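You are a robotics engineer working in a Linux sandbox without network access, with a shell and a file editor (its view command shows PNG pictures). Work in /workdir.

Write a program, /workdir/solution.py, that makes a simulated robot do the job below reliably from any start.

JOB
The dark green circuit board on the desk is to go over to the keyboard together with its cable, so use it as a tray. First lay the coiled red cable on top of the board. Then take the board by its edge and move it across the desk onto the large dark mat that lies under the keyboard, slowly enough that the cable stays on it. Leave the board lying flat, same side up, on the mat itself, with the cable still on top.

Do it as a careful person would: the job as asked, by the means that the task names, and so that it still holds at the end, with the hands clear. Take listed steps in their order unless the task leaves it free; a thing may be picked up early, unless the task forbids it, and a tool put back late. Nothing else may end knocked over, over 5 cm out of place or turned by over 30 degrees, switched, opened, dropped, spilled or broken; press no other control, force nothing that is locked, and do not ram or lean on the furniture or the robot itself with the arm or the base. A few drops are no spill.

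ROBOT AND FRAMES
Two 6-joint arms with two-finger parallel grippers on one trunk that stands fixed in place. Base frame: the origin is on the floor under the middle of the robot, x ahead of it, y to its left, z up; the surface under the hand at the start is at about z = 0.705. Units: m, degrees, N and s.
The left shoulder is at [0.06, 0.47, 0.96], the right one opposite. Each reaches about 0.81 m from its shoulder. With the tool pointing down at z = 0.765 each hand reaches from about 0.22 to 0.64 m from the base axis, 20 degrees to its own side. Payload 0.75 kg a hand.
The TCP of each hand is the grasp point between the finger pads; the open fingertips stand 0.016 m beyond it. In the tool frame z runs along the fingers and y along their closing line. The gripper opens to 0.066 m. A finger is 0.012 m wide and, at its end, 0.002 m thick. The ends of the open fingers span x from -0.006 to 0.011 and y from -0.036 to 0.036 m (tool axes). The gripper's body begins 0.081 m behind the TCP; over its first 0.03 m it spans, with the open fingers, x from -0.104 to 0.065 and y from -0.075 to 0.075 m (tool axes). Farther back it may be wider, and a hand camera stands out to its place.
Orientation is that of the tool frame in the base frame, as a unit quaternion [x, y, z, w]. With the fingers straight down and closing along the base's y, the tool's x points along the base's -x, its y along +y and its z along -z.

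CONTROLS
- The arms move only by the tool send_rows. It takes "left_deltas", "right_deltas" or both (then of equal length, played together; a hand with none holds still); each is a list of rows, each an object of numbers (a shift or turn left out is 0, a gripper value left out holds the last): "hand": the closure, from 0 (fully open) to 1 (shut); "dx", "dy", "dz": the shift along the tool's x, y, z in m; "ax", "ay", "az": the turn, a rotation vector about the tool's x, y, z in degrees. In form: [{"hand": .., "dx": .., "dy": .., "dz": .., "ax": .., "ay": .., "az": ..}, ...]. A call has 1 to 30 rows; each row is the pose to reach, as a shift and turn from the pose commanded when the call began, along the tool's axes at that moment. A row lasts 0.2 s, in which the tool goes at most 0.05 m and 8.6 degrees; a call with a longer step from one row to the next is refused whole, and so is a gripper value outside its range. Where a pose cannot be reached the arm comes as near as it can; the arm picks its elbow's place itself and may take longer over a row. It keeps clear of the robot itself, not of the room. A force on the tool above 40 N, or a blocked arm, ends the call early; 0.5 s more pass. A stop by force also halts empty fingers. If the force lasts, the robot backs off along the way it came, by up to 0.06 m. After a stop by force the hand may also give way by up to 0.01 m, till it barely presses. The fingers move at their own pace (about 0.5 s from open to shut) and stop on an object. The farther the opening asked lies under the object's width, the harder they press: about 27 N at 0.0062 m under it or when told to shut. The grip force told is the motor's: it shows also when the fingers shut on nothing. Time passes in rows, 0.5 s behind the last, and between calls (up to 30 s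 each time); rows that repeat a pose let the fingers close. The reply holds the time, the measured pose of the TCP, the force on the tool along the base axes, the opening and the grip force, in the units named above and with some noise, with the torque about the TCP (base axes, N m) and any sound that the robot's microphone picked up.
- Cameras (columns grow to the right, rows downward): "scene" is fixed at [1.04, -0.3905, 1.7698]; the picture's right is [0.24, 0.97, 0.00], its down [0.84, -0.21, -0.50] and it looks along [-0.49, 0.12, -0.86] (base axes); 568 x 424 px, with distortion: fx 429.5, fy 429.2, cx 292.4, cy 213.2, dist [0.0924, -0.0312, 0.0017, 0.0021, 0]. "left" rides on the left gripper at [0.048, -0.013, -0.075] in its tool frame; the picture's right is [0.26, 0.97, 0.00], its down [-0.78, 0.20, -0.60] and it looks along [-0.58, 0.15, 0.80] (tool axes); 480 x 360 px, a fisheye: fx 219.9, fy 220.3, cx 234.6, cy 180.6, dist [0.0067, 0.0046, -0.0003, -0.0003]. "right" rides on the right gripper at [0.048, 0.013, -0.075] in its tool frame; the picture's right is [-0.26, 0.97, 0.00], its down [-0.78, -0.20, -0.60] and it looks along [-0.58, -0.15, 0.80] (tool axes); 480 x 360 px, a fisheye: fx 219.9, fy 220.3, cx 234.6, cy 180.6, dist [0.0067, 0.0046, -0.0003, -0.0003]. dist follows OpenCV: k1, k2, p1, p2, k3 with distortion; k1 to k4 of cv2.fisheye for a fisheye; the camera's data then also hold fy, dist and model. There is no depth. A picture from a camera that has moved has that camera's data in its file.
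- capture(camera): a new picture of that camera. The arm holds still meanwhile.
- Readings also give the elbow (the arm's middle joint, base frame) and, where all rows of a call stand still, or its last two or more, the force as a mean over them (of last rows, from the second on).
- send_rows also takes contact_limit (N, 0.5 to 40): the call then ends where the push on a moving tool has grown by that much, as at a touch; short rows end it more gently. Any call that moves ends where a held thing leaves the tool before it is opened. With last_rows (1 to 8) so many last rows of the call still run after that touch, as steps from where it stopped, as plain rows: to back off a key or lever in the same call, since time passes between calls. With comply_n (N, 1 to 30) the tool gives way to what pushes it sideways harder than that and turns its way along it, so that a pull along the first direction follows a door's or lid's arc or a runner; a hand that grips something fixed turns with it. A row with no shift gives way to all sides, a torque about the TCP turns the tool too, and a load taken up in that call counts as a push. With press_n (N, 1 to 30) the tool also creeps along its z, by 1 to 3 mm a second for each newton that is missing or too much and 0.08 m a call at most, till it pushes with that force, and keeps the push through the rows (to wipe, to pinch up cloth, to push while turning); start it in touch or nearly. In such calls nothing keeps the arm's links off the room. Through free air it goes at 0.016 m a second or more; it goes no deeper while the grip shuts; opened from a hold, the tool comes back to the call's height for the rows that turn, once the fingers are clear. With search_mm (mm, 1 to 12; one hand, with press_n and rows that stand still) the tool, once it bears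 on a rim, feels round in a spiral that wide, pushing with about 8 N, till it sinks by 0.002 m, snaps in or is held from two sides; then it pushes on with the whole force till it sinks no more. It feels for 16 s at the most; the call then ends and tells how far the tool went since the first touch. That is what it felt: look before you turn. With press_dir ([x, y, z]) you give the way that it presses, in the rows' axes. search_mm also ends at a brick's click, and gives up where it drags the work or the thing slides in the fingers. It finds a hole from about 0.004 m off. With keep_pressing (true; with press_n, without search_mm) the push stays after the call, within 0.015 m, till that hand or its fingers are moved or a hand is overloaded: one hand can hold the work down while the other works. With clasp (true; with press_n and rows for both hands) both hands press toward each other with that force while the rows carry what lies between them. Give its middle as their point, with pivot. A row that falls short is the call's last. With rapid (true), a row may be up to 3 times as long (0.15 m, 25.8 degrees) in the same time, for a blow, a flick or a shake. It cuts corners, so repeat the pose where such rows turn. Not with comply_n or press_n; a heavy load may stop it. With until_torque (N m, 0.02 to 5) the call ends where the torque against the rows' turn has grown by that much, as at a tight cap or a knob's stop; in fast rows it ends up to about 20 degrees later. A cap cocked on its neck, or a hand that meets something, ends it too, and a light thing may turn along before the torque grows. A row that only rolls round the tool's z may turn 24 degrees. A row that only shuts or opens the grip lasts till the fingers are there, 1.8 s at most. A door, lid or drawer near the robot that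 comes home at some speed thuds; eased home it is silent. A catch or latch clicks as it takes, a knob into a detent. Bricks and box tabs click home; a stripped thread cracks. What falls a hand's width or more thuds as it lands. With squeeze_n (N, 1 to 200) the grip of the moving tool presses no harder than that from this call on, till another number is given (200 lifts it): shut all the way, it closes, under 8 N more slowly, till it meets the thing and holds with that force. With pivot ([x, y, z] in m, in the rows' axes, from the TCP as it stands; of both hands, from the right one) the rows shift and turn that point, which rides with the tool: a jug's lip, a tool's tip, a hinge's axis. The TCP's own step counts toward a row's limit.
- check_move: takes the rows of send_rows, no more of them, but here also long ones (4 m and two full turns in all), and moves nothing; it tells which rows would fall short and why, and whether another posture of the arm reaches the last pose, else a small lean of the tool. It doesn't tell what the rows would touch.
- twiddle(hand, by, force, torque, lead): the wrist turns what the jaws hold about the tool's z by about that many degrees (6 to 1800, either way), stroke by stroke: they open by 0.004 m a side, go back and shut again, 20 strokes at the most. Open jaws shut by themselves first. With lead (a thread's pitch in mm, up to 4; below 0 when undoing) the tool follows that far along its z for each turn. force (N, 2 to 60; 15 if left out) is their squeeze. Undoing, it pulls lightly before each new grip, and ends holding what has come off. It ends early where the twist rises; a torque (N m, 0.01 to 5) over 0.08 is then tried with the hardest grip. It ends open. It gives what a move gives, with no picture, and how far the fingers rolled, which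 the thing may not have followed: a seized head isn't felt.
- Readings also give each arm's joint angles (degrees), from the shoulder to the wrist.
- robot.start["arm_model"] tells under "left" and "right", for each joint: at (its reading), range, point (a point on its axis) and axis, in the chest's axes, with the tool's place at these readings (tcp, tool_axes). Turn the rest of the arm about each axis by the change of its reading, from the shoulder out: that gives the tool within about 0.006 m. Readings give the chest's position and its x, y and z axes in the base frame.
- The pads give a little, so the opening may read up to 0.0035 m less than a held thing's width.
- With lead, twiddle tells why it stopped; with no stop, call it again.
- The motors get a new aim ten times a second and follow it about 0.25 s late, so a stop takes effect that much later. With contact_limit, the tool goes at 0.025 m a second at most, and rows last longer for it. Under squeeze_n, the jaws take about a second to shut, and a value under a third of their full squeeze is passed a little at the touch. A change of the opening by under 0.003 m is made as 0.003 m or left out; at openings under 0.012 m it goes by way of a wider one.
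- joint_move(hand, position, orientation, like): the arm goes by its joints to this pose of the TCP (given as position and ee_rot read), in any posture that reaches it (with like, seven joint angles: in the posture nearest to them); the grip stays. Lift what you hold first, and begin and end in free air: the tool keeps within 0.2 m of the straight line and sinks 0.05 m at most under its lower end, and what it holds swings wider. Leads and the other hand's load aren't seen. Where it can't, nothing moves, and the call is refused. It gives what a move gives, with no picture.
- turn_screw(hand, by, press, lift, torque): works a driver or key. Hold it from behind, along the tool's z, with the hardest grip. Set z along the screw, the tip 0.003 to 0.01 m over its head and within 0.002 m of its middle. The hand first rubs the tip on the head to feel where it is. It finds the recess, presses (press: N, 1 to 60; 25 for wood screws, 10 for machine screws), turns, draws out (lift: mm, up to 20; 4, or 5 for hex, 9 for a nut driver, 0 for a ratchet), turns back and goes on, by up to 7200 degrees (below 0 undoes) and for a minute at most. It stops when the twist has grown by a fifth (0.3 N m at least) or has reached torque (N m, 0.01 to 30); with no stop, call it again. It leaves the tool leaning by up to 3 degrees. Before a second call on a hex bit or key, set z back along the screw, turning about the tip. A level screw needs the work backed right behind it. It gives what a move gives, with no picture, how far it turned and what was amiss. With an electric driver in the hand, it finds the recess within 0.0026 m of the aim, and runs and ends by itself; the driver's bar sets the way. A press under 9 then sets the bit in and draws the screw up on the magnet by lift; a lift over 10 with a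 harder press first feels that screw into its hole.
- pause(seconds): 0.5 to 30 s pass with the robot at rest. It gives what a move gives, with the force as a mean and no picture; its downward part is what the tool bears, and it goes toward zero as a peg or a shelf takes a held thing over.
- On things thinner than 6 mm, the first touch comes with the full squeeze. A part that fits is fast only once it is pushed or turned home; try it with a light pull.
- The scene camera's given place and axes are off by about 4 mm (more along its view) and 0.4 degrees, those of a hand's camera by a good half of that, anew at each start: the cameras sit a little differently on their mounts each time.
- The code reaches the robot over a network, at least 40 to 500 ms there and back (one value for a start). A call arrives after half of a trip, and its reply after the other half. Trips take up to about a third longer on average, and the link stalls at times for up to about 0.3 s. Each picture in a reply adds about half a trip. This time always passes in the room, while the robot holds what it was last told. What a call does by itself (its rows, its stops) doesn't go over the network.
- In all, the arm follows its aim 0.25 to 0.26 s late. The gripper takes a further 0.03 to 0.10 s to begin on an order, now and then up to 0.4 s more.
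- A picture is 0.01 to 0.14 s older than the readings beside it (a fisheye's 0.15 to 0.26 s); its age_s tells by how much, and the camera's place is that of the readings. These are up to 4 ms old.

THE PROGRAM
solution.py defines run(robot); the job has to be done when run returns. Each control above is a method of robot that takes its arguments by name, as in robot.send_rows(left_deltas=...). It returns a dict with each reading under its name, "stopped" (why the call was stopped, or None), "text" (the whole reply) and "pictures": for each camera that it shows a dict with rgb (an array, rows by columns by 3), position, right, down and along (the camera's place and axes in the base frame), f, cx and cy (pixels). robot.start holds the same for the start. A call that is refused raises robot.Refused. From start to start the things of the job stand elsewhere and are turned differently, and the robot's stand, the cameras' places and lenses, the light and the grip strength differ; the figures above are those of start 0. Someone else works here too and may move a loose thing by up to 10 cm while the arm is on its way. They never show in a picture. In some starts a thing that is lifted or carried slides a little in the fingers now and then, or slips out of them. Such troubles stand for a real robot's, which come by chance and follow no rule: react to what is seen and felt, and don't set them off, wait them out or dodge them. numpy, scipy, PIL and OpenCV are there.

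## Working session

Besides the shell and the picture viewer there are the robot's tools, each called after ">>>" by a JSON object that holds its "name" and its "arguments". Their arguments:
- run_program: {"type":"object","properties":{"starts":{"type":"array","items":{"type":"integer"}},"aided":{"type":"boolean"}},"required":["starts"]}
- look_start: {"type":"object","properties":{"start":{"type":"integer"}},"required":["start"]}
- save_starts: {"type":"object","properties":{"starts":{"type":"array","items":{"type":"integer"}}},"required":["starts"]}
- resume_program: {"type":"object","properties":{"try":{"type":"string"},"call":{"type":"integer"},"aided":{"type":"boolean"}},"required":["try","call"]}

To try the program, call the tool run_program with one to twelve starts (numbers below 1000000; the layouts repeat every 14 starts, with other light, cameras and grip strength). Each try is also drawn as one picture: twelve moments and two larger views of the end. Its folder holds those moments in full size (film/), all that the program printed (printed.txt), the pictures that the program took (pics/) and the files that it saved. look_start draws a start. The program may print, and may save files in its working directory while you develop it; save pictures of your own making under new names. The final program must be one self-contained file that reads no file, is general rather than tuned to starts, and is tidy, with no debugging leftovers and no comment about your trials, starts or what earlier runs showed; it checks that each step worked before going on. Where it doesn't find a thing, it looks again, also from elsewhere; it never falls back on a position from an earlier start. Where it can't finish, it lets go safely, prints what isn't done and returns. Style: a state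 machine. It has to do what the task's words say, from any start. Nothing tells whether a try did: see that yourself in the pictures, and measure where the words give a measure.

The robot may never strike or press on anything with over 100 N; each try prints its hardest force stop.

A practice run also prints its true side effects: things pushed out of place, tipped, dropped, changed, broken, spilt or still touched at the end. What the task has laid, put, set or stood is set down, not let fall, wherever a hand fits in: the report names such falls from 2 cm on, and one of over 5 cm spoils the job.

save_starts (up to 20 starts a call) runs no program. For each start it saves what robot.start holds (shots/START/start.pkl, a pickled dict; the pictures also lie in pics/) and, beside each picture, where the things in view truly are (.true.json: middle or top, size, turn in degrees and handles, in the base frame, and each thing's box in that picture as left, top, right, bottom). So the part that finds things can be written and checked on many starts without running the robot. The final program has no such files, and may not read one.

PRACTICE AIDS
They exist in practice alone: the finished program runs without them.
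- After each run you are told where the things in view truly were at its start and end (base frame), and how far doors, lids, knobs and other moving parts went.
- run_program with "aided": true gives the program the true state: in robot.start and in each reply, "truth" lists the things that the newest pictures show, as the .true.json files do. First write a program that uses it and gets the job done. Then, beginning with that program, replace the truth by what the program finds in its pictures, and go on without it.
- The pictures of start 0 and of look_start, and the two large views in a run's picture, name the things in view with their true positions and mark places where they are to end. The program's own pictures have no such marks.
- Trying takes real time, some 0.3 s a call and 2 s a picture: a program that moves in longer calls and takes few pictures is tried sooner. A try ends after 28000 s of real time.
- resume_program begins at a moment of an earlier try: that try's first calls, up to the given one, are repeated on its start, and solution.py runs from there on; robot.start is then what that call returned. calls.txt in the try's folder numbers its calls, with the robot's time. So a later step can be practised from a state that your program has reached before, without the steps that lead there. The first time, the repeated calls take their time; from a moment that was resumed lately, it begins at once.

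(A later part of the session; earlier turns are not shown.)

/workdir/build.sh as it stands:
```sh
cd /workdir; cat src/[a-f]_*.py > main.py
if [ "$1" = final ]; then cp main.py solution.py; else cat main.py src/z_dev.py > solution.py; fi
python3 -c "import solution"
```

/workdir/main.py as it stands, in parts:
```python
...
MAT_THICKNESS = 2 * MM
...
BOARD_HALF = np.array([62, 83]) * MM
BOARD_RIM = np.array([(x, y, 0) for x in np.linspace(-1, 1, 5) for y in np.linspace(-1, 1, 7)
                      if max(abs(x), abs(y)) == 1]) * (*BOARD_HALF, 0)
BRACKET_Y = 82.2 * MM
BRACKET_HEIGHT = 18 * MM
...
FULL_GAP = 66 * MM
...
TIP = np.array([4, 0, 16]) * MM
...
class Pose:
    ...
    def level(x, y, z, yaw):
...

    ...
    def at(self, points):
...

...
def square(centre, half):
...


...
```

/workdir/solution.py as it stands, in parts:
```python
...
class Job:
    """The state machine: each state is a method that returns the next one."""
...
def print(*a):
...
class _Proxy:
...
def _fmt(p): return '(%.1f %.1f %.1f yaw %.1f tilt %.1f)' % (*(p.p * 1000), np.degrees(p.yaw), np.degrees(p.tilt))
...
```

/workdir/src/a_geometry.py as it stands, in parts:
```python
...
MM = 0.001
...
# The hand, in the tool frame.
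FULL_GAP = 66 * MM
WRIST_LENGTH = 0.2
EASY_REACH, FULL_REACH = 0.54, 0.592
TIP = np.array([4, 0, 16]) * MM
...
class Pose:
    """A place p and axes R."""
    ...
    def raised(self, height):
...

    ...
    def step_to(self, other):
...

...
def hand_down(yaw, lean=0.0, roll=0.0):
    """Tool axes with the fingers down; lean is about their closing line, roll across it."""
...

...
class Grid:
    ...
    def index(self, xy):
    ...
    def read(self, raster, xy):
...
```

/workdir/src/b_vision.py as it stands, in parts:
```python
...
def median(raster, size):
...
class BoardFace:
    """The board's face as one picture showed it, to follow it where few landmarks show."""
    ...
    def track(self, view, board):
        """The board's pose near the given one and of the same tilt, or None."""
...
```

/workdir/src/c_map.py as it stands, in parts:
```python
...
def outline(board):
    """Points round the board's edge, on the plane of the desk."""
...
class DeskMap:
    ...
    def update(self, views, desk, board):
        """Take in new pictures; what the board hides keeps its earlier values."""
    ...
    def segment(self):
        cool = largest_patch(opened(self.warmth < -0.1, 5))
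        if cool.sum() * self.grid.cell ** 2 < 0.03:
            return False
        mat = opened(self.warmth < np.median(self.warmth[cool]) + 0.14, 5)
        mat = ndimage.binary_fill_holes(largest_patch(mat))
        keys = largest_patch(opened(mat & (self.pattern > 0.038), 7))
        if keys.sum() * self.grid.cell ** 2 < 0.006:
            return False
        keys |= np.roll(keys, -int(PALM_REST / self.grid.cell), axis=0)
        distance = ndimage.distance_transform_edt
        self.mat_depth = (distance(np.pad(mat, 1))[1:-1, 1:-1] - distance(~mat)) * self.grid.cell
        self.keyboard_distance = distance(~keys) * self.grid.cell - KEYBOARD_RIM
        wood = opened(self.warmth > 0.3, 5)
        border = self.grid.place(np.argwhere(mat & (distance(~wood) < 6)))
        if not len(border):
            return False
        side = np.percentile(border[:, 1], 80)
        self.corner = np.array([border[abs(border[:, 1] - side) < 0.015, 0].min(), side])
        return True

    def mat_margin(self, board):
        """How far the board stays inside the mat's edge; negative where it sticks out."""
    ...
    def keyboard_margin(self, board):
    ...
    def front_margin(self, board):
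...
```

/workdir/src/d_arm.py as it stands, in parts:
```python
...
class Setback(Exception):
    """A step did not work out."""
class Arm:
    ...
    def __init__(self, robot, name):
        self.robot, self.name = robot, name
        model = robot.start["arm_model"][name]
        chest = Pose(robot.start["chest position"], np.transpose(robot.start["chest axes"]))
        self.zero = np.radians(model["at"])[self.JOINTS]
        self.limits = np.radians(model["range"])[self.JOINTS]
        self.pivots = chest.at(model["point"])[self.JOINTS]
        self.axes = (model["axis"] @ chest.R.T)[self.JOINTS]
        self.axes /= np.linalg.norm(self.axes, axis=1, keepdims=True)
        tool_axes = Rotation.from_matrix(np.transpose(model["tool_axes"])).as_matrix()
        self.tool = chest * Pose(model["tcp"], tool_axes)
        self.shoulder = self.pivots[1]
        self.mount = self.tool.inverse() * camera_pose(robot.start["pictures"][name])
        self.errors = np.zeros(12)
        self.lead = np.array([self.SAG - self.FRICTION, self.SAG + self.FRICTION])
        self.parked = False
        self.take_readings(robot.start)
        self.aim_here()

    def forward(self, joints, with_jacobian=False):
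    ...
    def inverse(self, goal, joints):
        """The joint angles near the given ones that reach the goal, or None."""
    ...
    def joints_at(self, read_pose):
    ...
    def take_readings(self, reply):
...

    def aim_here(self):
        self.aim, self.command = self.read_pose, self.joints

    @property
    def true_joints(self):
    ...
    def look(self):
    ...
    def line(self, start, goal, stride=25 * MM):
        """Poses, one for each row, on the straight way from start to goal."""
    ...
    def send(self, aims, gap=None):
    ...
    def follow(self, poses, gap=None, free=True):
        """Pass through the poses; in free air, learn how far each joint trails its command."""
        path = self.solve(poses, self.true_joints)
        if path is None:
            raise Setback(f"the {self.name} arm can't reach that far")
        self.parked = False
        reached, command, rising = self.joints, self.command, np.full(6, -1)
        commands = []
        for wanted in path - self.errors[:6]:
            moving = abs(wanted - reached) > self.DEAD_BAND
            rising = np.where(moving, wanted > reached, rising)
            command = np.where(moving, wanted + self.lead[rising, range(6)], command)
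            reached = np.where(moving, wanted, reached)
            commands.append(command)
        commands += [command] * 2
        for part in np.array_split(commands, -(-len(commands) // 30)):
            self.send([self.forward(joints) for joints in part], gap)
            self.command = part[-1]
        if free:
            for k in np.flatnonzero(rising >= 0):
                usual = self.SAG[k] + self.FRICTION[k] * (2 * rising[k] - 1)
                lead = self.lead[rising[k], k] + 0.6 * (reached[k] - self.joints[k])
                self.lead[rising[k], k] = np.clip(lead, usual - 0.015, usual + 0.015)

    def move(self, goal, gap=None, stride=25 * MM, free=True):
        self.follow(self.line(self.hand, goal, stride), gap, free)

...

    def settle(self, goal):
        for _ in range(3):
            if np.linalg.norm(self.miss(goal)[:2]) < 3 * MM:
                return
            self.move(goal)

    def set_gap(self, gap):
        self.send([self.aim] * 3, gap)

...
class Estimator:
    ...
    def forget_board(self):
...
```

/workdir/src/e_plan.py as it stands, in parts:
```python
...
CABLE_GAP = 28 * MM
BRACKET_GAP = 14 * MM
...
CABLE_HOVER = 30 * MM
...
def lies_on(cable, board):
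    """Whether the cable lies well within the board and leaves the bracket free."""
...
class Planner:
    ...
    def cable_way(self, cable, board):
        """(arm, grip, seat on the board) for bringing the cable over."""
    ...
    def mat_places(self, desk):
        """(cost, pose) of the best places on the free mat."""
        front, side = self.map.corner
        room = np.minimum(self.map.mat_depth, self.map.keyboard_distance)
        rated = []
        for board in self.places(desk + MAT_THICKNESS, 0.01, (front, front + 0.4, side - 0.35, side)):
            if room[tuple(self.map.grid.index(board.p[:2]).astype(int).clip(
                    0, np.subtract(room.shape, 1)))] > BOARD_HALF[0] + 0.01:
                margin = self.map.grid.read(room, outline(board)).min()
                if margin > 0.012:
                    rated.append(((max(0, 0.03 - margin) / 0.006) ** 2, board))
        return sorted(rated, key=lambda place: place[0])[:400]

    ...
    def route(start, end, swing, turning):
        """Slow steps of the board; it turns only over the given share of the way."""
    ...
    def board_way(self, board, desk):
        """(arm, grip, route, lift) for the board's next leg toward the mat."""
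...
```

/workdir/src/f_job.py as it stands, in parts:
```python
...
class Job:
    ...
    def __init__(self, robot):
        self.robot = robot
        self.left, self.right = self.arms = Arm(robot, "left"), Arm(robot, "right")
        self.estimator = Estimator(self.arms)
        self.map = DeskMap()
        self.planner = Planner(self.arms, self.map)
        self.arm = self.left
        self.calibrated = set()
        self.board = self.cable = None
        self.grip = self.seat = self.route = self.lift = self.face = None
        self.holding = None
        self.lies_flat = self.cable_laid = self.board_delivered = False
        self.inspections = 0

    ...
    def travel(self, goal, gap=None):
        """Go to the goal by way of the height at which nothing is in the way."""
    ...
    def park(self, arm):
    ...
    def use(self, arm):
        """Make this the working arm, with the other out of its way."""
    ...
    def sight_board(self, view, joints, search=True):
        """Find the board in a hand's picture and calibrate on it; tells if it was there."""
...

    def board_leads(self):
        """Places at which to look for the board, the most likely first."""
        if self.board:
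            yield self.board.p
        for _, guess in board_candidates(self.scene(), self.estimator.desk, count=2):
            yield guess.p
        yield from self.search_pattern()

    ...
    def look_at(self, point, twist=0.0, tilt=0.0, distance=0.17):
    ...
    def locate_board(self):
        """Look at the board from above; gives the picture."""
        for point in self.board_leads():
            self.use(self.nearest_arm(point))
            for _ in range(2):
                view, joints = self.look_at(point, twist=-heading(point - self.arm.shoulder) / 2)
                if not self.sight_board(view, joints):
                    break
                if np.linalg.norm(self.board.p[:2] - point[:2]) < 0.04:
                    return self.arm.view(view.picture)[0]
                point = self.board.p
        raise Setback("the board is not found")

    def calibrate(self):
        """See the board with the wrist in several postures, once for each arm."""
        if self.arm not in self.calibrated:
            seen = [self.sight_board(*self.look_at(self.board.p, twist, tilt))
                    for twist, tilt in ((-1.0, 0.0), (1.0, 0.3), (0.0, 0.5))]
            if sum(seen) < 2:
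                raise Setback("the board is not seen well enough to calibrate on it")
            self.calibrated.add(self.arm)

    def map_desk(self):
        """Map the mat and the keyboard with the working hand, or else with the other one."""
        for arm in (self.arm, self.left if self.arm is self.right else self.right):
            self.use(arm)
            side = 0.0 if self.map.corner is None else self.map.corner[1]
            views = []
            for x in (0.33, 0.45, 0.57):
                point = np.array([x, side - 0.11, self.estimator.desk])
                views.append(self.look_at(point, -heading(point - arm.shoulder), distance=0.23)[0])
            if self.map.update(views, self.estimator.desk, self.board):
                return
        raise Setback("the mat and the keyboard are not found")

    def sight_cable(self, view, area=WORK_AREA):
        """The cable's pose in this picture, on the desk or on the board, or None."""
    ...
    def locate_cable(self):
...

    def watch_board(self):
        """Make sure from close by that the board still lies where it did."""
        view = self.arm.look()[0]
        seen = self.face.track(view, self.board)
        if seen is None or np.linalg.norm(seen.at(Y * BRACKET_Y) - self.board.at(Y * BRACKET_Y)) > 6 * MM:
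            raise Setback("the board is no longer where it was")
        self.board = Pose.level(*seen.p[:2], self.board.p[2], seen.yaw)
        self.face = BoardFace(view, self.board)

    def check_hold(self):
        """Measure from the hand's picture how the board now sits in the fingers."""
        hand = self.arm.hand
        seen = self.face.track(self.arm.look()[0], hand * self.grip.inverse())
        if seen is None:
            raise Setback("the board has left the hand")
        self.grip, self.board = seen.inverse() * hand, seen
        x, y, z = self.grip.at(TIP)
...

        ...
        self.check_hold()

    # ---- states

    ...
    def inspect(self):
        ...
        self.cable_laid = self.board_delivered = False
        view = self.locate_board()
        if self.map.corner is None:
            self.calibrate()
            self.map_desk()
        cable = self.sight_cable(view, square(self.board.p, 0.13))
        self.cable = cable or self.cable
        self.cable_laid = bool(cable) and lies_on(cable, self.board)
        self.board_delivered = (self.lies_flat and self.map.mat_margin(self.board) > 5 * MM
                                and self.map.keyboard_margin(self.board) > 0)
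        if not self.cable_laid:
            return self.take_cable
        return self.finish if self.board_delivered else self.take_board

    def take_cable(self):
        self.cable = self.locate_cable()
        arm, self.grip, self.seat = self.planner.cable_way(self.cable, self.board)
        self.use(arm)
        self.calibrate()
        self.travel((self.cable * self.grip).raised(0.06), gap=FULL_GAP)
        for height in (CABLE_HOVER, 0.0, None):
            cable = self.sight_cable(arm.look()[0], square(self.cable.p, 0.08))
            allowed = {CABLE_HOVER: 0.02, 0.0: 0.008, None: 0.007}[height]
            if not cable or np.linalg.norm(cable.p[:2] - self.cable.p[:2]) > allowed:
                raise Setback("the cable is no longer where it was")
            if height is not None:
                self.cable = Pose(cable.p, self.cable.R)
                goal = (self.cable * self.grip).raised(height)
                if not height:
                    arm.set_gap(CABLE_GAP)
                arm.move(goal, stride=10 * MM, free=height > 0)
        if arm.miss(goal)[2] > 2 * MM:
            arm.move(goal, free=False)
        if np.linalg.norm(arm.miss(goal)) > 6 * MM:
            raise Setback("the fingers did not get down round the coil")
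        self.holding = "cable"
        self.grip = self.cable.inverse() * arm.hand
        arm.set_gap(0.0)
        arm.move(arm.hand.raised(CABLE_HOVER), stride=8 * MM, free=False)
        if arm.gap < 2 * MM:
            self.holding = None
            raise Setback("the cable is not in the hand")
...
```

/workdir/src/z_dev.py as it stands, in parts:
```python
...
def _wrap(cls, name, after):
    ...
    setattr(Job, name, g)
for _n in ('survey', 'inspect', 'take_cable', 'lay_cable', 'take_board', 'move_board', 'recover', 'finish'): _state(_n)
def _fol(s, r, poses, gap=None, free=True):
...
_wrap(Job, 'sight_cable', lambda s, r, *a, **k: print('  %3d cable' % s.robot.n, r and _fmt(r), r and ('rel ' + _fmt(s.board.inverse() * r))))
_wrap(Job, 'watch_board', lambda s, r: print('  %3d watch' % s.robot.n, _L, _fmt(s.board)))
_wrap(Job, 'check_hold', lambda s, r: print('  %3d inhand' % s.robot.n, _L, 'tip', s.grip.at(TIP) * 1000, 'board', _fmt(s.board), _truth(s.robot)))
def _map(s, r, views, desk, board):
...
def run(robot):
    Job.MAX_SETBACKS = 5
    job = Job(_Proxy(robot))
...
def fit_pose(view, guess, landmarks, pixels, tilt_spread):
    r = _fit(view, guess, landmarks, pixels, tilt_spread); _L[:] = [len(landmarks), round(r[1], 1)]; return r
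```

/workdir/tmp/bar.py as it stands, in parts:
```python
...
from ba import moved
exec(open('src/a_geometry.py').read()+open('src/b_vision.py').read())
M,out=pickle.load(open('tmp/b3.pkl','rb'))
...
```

View /workdir/tmp/z.png

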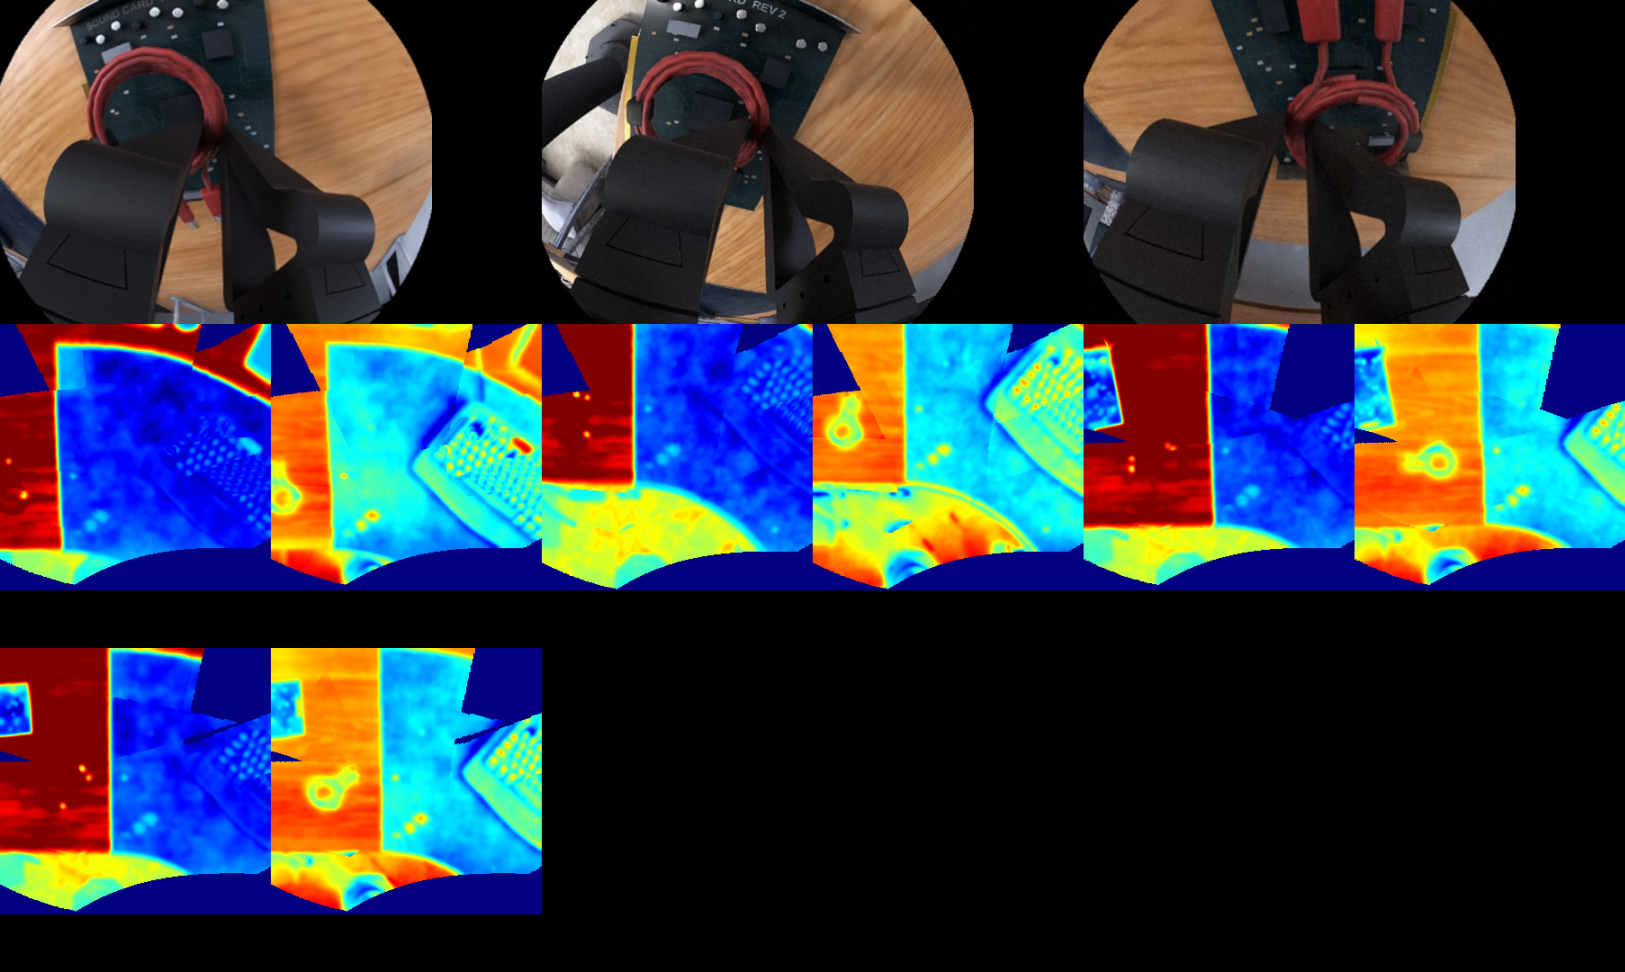

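```bash
cd /workdir; python3 - <<'E'
p='src/d_arm.py';s=open(p).read()
old=s[s.index("        commands = []\n        for wanted"):s.index("        if free:")]
new='''        commands = []
        for wanted in path - self.errors[:6]:
            moving = abs(wanted - reached) > self.DEAD_BAND
            rising = np.where(moving, wanted > reached, rising)
            before, command = command, np.where(moving, wanted + self.lead[rising, range(6)], command)
            reached = np.where(moving, wanted, reached)
            shift, turned = np.linalg.norm(
                self.forward(before).step_to(self.forward(command)).reshape(2, 3), axis=1)
            rows = int(max(shift / ROW_SHIFT, turned / ROW_TURN)) + 1
            commands += list(np.linspace(before, command, rows + 1)[1:])
        commands += [command] * 2
        for part in np.array_split(commands, -(-len(commands) // 30)):
            self.send([self.forward(joints) for joints in part], gap)
            self.command = part[-1]
'''
s=s.replace(old,new)
open(p,'w').write(s)
p='src/a_geometry.py';s=open(p).read()
s=s.replace("FULL_GAP = 66 * MM\n","FULL_GAP = 66 * MM\nROW_SHIFT, ROW_TURN = 45 * MM, np.radians(8)\n")
open(p,'w').write(s)
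E
sh build.sh; cat >> solution.py <<'E'

def run(robot):
    job = Job(_Proxy(robot)); a = job.left; r = job.robot
    A = Pose((0.38, 0.40, 0.80), hand_down(0)); B = Pose((0.45, 0.25, 0.79), hand_down(-0.9))
    def tour():
        for P in (B, A.raised(-0.01), B): a.move(P, free=False)
    tour()
    a.move(A.raised(-0.05), gap=0.0, free=False)
    rows = [dict(dz=0.005 * k) for k in range(1, 12)]
    rep = robot.send_rows(left_deltas=rows, contact_limit=8)
    print(' stop', rep['stopped'], '|', rep['text'][:600], list(rep))
    a.take_readings(rep); print(' aim before', _fmt(a.aim), 'read', _fmt(a.read_pose)); a.aim_here()
    print(' chk', robot.check_move(left_deltas=[dict(dz=-0.01)])['text'][:600])
    a.move(A, free=False); tour()
    goal = a.read_pose.raised(0.02)
    rep = robot.joint_move(hand='left', position=goal.p.tolist(), orientation=Rotation.from_matrix(goal.R).as_quat().tolist(), like=r.last['left_joint angles'])
    print(' jm', rep['text'][:500])
    a.take_readings(rep); a.aim = goal; a.command = a.joints_at(goal); print(' goal', _fmt(goal), 'read', _fmt(a.read_pose))
    tour()
E
```

```text
(no output)
```

>>> {"name": "run_program", "arguments": {"starts": [0], "aided": true}}

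```text
start 0: the program ran to its end; ended at 37 s after 14 calls; force stops 0; side effects: none; picture: runs/007_start0/film.png
truly, at the start (base frame, m): coiled cable middle [0.401, 0.077, 0.712], turned -142.0 degrees; sound card middle [0.429, 0.242, 0.714], turned -76.0 degrees; desk pad middle [0.417, -0.41, 0.696], turned -90.0 degrees; control key middle [0.486, -0.269, 0.726], slid to -0.0 (shut 0.0, open 0.004); function key middle [0.469, -0.289, 0.726], slid to -0.0 (shut 0.0, open 0.004); alt key middle [0.454, -0.308, 0.726], slid to -0.0 (shut 0.0, open 0.004); shift key middle [0.496, -0.287, 0.727], slid to -0.0 (shut 0.0, open 0.004); letter z key middle [0.476, -0.311, 0.727], slid to -0.0 (shut 0.0, open 0.004); letter x key middle [0.464, -0.325, 0.727], slid to -0.0 (shut 0.0, open 0.004); caps lock key middle [0.514, -0.296, 0.728], slid to -0.0 (shut 0.0, open 0.004); letter c key middle [0.452, -0.34, 0.727], slid to -0.0 (shut 0.0, open 0.004); letter a key middle [0.497, -0.316, 0.728], slid to -0.0 (shut 0.0, open 0.004); letter s key middle [0.485, -0.33, 0.728], slid to -0.0 (shut 0.0, open 0.004); letter v key middle [0.44, -0.354, 0.727], slid to -0.0 (shut 0.0, open 0.004); space key middle [0.404, -0.367, 0.726], slid to -0.0 (shut 0.0, open 0.004); letter d key middle [0.472, -0.345, 0.728], slid to -0.0 (shut 0.0, open 0.004)
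truly, at the end (base frame, m): coiled cable middle [0.401, 0.077, 0.712], turned -142.0 degrees; sound card middle [0.406, 0.195, 0.714], turned -71.0 degrees; desk pad middle [0.417, -0.41, 0.696], turned -90.0 degrees; control key middle [0.486, -0.269, 0.726], slid to -0.0 (shut 0.0, open 0.004); function key middle [0.469, -0.289, 0.726], slid to -0.0 (shut 0.0, open 0.004); alt key middle [0.454, -0.308, 0.726], slid to -0.0 (shut 0.0, open 0.004); shift key middle [0.496, -0.287, 0.727], slid to -0.0 (shut 0.0, open 0.004); letter z key middle [0.476, -0.311, 0.727], slid to -0.0 (shut 0.0, open 0.004); letter x key middle [0.464, -0.325, 0.727], slid to -0.0 (shut 0.0, open 0.004); caps lock key middle [0.514, -0.296, 0.728], slid to -0.0 (shut 0.0, open 0.004); letter c key middle [0.452, -0.34, 0.727], slid to -0.0 (shut 0.0, open 0.004); letter a key middle [0.497, -0.316, 0.728], slid to -0.0 (shut 0.0, open 0.004); letter s key middle [0.485, -0.33, 0.728], slid to -0.0 (shut 0.0, open 0.004); letter v key middle [0.44, -0.354, 0.727], slid to -0.0 (shut 0.0, open 0.004); space key middle [0.404, -0.367, 0.726], slid to -0.0 (shut 0.0, open 0.004); letter d key middle [0.472, -0.345, 0.728], slid to -0.0 (shut 0.0, open 0.004)
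truly, parts that move: control key slides from 0 (shut) to 4 (open) mm: -0 at the start, -0 to -0 on the way, -0 at the end; function key slides from 0 (shut) to 4 (open) mm: -0 at the start, -0 to -0 on the way, -0 at the end; alt key slides from 0 (shut) to 4 (open) mm: -0 at the start, -0 to -0 on the way, -0 at the end; shift key slides from 0 (shut) to 4 (open) mm: -0 at the start, -0 to -0 on the way, -0 at the end; letter z key slides from 0 (shut) to 4 (open) mm: -0 at the start, -0 to -0 on the way, -0 at the end; letter x key slides from 0 (shut) to 4 (open) mm: -0 at the start, -0 to -0 on the way, -0 at the end; caps lock key slides from 0 (shut) to 4 (open) mm: -0 at the start, -0 to -0 on the way, -0 at the end; letter c key slides from 0 (shut) to 4 (open) mm: -0 at the start, -0 to -0 on the way, -0 at the end
```

```bash
cd /workdir; cat runs/007_start0/log.txt; cat runs/007_start0/calls.txt; sh build.sh
```

```text
    1 l to (450.0 250.0 790.0 yaw -51.6 tilt 0.0) miss [-2.2 -2.8  0.9] rot [-0.2  0.1 -0.1] F [ 4 -3  3] gap 66.0
    2 l to (380.0 400.0 790.0 yaw -0.0 tilt 0.0) miss [-0.6 -2.7  0.8] rot [-0.5 -0.   0. ] F [ 12  -3 -10] gap 66.0
    3 l to (450.0 250.0 790.0 yaw -51.6 tilt 0.0) miss [ 0.1 -0.6  2.3] rot [-0.2  0.1 -0. ] F [-12   7   2] gap 66.0
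    4 l to (380.0 400.0 750.0 yaw -0.0 tilt 0.0) miss [-0.  -2.5  0.8] rot [-0.5  0.1 -0.3] F [11 -3 -8] gap 0.0
 stop stopped in row 8 (left hand): the force on the tool changed by as much as was asked; the commanded pose now lies on the row's line, as far along as the tool got | time: 15.9
left_position: [0.3817, 0.3973, 0.7269]
left_ee_rot: [-0.001, 1.0, -0.005, 0.008]
left_ft_force: [3.8, -0.5, -8.3]
left_moment: [-0.1, -0.43, -0.05]
left_finger_gap: 0.0
left_finger_force: 21.0
left_joint angles: [12.5, 28.3, 0.0, 125.6, 1.0, 25.1, 11.6]
left_elbow: [0.2499, 0.4278, 1.196]
right_position: [0.3373, -0.1054, 1.0078]
right_ee_rot: [-0.001, 1.0, -0.006, -0.004]
right_ft_force: [-1.1, -3.0, -1.5]
right_moment: [0.15, -0.08, 0.03]
right_finger_gap: 0.066
right_finger_force: 0.0
right_joint angles: [52.8, 20.6, 0.0, 71.8, -0.1, 88.4, 52.6]
right_elbow: [0.1581, -0.342, 1.2 ['stopped', 'text', 'time', 'left_position', 'left_ee_rot', 'left_ft_force', 'left_moment', 'left_finger_gap', 'left_finger_force', 'left_joint angles', 'left_elbow', 'right_position', 'right_ee_rot', 'right_ft_force', 'right_moment', 'right_finger_gap', 'right_finger_force', 'right_joint angles', 'right_elbow', "left joints allow a turn about the tool's z of", 'chest position', 'chest axes', 'stopped in row 8 (left hand)', 'truth', 'pictures']
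 aim before (383.1 400.3 756.8 yaw 0.3 tilt 1.2) read (381.7 397.3 726.9 yaw 0.1 tilt 1.1)
 chk every row is in reach
    6 l to (450.0 250.0 790.0 yaw -51.6 tilt 0.0) miss [1.5 2.4 5.2] rot [ 0.1 -0.4  0.1] F [-12   8   2] gap 0.0
    7 l to (380.0 400.0 790.0 yaw -0.0 tilt 0.0) miss [ 1.9 -0.5  4.5] rot [-0.5 -0.1  0.1] F [13 -4 -8] gap 0.0
    8 l to (450.0 250.0 790.0 yaw -51.6 tilt 0.0) miss [1.2 1.5 3.7] rot [ 0.2 -0.4  0.2] F [-12   8   3] gap 0.0
 jm time: 29.1
left_position: [0.4443, 0.2553, 0.7946]
left_ee_rot: [0.434, 0.901, 0.004, -0.018]
left_ft_force: [2.9, -2.3, -7.3]
left_moment: [-0.19, -0.37, 0.01]
left_finger_gap: 0.0
left_finger_force: 20.7
left_joint angles: [29.3, 32.7, 0.0, 95.5, -0.4, 53.9, -21.9]
left_elbow: [0.2451, 0.366, 1.1803]
right_position: [0.3372, -0.1054, 1.0077]
right_ee_rot: [-0.001, 1.0, -0.006, -0.004]
right_ft_force: [-0.4, -0.7, -0.1]
right_moment: [0.06, -0.03, 0.02]
right_finger_gap: 0.066
right_finger_forc
 goal (451.1 251.5 813.7 yaw -51.3 tilt 0.4) read (444.3 255.3 794.6 yaw -51.4 tilt 2.1)
    9 l to (450.0 250.0 790.0 yaw -51.6 tilt 0.0) miss [-2.6  1.3 -4.8] rot [ 0.6  0.9 -0.1] F [-10   6   6] gap 0.0
   10 l to (380.0 400.0 790.0 yaw -0.0 tilt 0.0) miss [-4.4  0.7 -3.6] rot [0.1 0.9 0.1] F [13 -3 -7] gap 0.0
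   11 l to (450.0 250.0 790.0 yaw -51.6 tilt 0.0) miss [-4.3  2.5 -7.2] rot [ 0.4  0.8 -0.2] F [-13   8   4] gap 0.0
1 3.3 s send_rows
2 6.7 s send_rows
3 10.1 s send_rows
4 13.4 s send_rows
5 15.9 s send_rows
6 16.1 s check_move
7 17.9 s send_rows
8 21.3 s send_rows
9 24.7 s send_rows
10 28.1 s send_rows
11 29.1 s joint_move
12 30.4 s send_rows
13 33.8 s send_rows
14 37.1 s send_rows
```

```bash
cd /workdir; python3 - <<'E'
p='src/d_arm.py';s=open(p).read()
s=s.replace('''        self.parked = False
        self.take_readings(robot.start)
        self.aim_here()
''','''        self.parked = self.aim_lost = False
        self.take_readings(robot.start)
        self.aim, self.command = self.read_pose, self.joints
''')
s=s.replace('''    def aim_here(self):
        self.aim, self.command = self.read_pose, self.joints

''','')
s=s.replace('''            self.aim_here()
            raise Setback''','''            self.aim, self.command, self.aim_lost = self.read_pose, self.joints, True
            raise Setback''')
old=s[s.index("        if free:\n"):s.index("    def move(self")]
s=s.replace(old,'''        if free:
            self.learn(reached - self.joints, rising)

    def learn(self, lag, rising):
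        """Put the joints' lag down to friction or, after a stop, to a wrong idea of the aim."""
        if self.aim_lost:
            self.command = self.command - lag
            self.aim, self.aim_lost = self.forward(self.command), False
            return
        for k in np.flatnonzero(rising >= 0):
            usual = self.SAG[k] + self.FRICTION[k] * (2 * rising[k] - 1)
            lead = self.lead[rising[k], k] + 0.6 * lag[k]
            self.lead[rising[k], k] = np.clip(lead, usual - 0.018, usual + 0.018)

''')
old=s[s.index("    def settle(self"):s.index("    def set_gap")]
s=s.replace(old,'''    def hover(self, goal, gap):
        """Come to rest right over the place of a grip."""
        for _ in range(4):
            self.move(goal, gap, stride=8 * MM)
            if np.linalg.norm(self.miss(goal)[:2]) < 3 * MM:
                return

    def descend(self, goal):
        """Lower the fingers all the way to the goal, unless they land on something."""
        for _ in range(3):
            self.move(goal, stride=6 * MM)
            if not 1.2 * MM < self.miss(goal)[2] < 7 * MM:
                return

''')
open(p,'w').write(s)

p='src/c_map.py';s=open(p).read()
s=s.replace("np.median(self.warmth[cool]) + 0.14","np.median(self.warmth[cool]) + 0.23")
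open(p,'w').write(s)

p='src/e_plan.py';s=open(p).read()
s=s.replace("""                margin = self.map.grid.read(room, outline(board)).min()
""","""                margin = min(self.map.grid.read(room, outline(board)).min(),
                             self.map.front_margin(board))
""")
open(p,'w').write(s)

p='src/f_job.py';s=open(p).read()
s=s.replace("self.lies_flat = self.cable_laid = self.board_delivered = False","self.mapped = self.lies_flat = self.cable_laid = self.board_delivered = False")
s=s.replace('''                    return self.arm.view(view.picture)[0]
''','''                    return self.keep_face(view)
''')
s=s.replace('''    def board_leads(self):''','''    def keep_face(self, view):
        """Keep the face of the board just sighted; gives the view as now calibrated."""
        view = self.arm.view(view.picture)[0]
        self.face = BoardFace(view, self.board)
        return view

    def track_board(self, view):
        """Tells from close by whether the board still lies where it did."""
        seen = self.face.track(view, self.board)
        if seen:
            self.board = Pose.level(*seen.p[:2], self.board.p[2], seen.yaw)
        return bool(seen)

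    def board_leads(self):''')
s=s.replace('''        if self.arm not in self.calibrated:
            seen = [self.sight_board(*self.look_at(self.board.p, twist, tilt))
                    for twist, tilt in ((-1.0, 0.0), (1.0, 0.3), (0.0, 0.5))]
            if sum(seen) < 2:
                raise Setback("the board is not seen well enough to calibrate on it")
            self.calibrated.add(self.arm)
''','''        seen = [self.sight_board(*self.look_at(self.board.p, twist, tilt))
                for twist, tilt in ((-1.0, 0.0), (1.0, 0.3), (0.0, 0.5))]
        if sum(seen) < 2:
            raise Setback("the board is not seen well enough to calibrate on it")
        self.calibrated.add(self.arm)
        self.mapped = False
''')
s=s.replace('''"""See the board with the wrist in several postures, once for each arm."""''','''"""See the board with the wrist in several postures."""''')
s=s.replace('''            if self.map.update(views, self.estimator.desk, self.board):
                return
''','''            self.mapped = self.map.update(views, self.estimator.desk, self.board)
            if self.mapped:
                return
''')
old=s[s.index("    def watch_board(self):"):s.index("    def check_hold(self):")]
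s=s.replace(old,'')
old=s[s.index("        view = self.locate_board()\n"):s.index("def run(robot)")]
new='''        view = self.locate_board()
        cable = self.sight_cable(view, square(self.board.p, 0.13))
        self.cable = cable or self.cable
        self.cable_laid = bool(cable) and lies_on(cable, self.board)
        if self.arm not in self.calibrated:
            self.calibrate()
        if not self.mapped:
            self.map_desk()
        self.board_delivered = (self.lies_flat and self.map.mat_margin(self.board) > 5 * MM
                                and self.map.keyboard_margin(self.board) > 0)
        if not self.cable_laid:
            return self.take_cable
        return self.finish if self.board_delivered else self.take_board

    def change_arm(self):
        self.calibrate()
        return self.inspect

    def take_cable(self):
        self.cable = self.locate_cable()
        arm, self.grip, self.seat = self.planner.cable_way(self.cable, self.board)
        self.use(arm)
        if arm not in self.calibrated:
            return self.change_arm
        self.travel((self.cable * self.grip).raised(0.06), gap=FULL_GAP)
        self.watch_cable(0.02)
        arm.hover((self.cable * self.grip).raised(CABLE_HOVER), CABLE_GAP)
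        self.watch_cable(0.008)
        arm.descend(self.cable * self.grip)
        self.watch_cable(0.007)
        if np.linalg.norm(arm.miss(self.cable * self.grip)) > 7 * MM:
            raise Setback("the fingers did not get down round the coil")
        self.holding = "cable"
        self.grip = self.cable.inverse() * arm.hand
        arm.set_gap(0.0)
        arm.move(arm.hand.raised(CABLE_HOVER), stride=8 * MM)
        if not self.cable_in_hand():
            raise Setback("the cable is not in the hand")
        return self.lay_cable

    def lay_cable(self):
        arm = self.arm
        for _ in range(4):
            arm.move((self.board * self.seat * self.grip).raised(CABLE_HOVER - self.seat.p[2]),
                     stride=15 * MM)
            if not self.cable_in_hand():
                raise Setback("the cable has slipped out")
            view, joints = arm.look()
            if not (self.track_board(view) or self.sight_board(view, joints)):
                raise Setback("the board is not under the cable")
            goal = self.board * self.seat * self.grip
            if np.linalg.norm(arm.miss(goal)[:2]) < 8 * MM:
                arm.move(goal, stride=5 * MM, free=False)
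                self.cable = self.board * self.seat
                self.let_go()
                return self.inspect
        raise Setback("the cable can't be brought over the board")

    def take_board(self):
        arm, self.grip, self.route, self.lift = self.planner.board_way(self.board, self.estimator.desk)
        self.use(arm)
        if arm not in self.calibrated:
            return self.change_arm
        self.travel((self.board * self.grip).raised(0.06), gap=FULL_GAP)
        view, joints = arm.look()
        if (not self.sight_board(view, joints, search=False)
                or np.linalg.norm(self.board.p[:2] - self.route[0].p[:2]) > 0.02):
            raise Setback("the board is no longer where it was")
        self.keep_face(view)
        arm.hover((self.board * self.grip).raised(BRACKET_HEIGHT + 4 * MM), BRACKET_GAP)
        self.watch_board()
        arm.descend(self.board * self.grip)
        self.watch_board()
        miss = self.board.R.T @ arm.miss(self.board * self.grip)
        if abs(miss[0]) > 0.012 or abs(miss[1]) > 5 * MM or miss[2] > 4 * MM:
            raise Setback("the fingers did not get down round the bracket")
        self.holding = "board"
        self.grip = self.board.inverse() * arm.hand
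        arm.set_gap(0.0)
        self.check_hold()
        return self.move_board

    def move_board(self):
        self.estimator.forget_board()
        for _ in range(3 if self.lift else 0):
            self.carry(self.route[:1], self.lift, stride=3 * MM)
            if self.board.at(BOARD_RIM)[:, 2].min() > self.route[0].p[2] + self.lift / 2:
                break
        for leg in np.array_split(self.route[1:], len(self.route) // 12 + 1):
            self.carry(leg, self.lift)
        self.carry(self.route[-1:], -MM, stride=3 * MM)
        self.let_go()
        return self.inspect

    def recover(self):
        self.put_down()
        self.estimator.forget_board()
        return self.inspect

    def finish(self):
        self.put_down()
        self.park(self.arm)
        return None


'''
s=s.replace(old,new)
old=s[s.index("    def check_hold(self):"):s.index("    # ---- states")]
new='''    def watch_cable(self, allowed):
        """Make sure from close by that the cable still lies where it did."""
        seen = self.sight_cable(self.arm.look()[0], square(self.cable.p, 0.08))
        if not seen or np.linalg.norm(seen.p[:2] - self.cable.p[:2]) > allowed:
            self.cable = seen or self.cable
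            raise Setback("the cable is no longer where it was")
        self.cable = Pose(seen.p, self.cable.R)

    def watch_board(self):
        view = self.arm.look()[0]
        if not self.track_board(view):
            raise Setback("the board is no longer where it was")
        self.keep_face(view)

    # ---- holding

    def cable_in_hand(self):
        return self.arm.gap > 2 * MM

    def board_in_hand(self):
        """Measure from the hand's picture how the board sits in the fingers, if it is near them."""
        hand = self.arm.hand
        seen = self.face.track(self.arm.look()[0], hand * self.grip.inverse())
        if seen:
            self.grip, self.board = seen.inverse() * hand, seen
        return bool(seen)

    def check_hold(self):
        if not self.board_in_hand():
            raise Setback("the board has left the hand")
        x, y, z = self.grip.at(TIP)
        if abs(x) > BOARD_HALF[0] or abs(y - BRACKET_Y) > 7 * MM or z > BRACKET_HEIGHT - 6 * MM:
            raise Setback("the board is slipping from the fingers")

    def carry(self, steps, height, stride=10 * MM):
        """Take the held board through these poses, that high above them."""
        hands = [(step * self.grip).raised(height) for step in steps]
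        self.arm.follow(self.arm.line(self.arm.hand, hands[0], stride) + hands[1:], free=height > 0)
        self.check_hold()

    def let_go(self):
        if self.holding == "board":
            board = self.arm.hand * self.grip.inverse()
            self.board = Pose.level(*board.p[:2], self.estimator.desk, board.yaw)
            self.estimator.forget_board()
        self.arm.set_gap(CABLE_GAP if self.holding == "cable" else BRACKET_GAP)
        self.holding = None
        self.arm.move(self.arm.hand.raised(CABLE_HOVER), stride=8 * MM, free=False)

    def put_down(self):
        """Set down what is in the hand: the cable where it came from, the board where it is."""
        arm = self.arm
        try:
            if self.holding == "cable" and self.cable_in_hand():
                goal = self.cable * self.grip
                arm.move(goal.raised(CABLE_HOVER), stride=15 * MM, free=False)
                arm.move(goal, stride=5 * MM, free=False)
            elif self.holding == "board" and self.board_in_hand():
                height = self.board.p[2] - self.estimator.desk - MAT_THICKNESS / 2
                arm.move(arm.hand.raised(-max(0.0, height)), stride=3 * MM, free=False)
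        finally:
            if self.holding:
                self.let_go()

'''
s=s.replace(old,new)
open(p,'w').write(s)
p='src/z_dev.py';s=open(p).read()
s=s.replace("_wrap(Job, 'check_hold', lambda s, r: print('  %3d inhand' % s.robot.n, _L,","_wrap(Job, 'board_in_hand', lambda s, r: print('  %3d inhand' % s.robot.n, r, _L,")
s=s.replace("_wrap(Job, 'watch_board', lambda s, r: print('  %3d watch' % s.robot.n, _L,","_wrap(Job, 'track_board', lambda s, r, v: print('  %3d watch' % s.robot.n, r, _L,")
s=s.replace("'survey', 'inspect',","'survey', 'change_arm', 'inspect',").replace("round(r[1], 1)","float(round(r[1], 1))").replace("Job.MAX_SETBACKS = 5","Job.MAX_SETBACKS = 7")
open(p,'w').write(s)
E
sh build.sh
```

```text
(no output)
```

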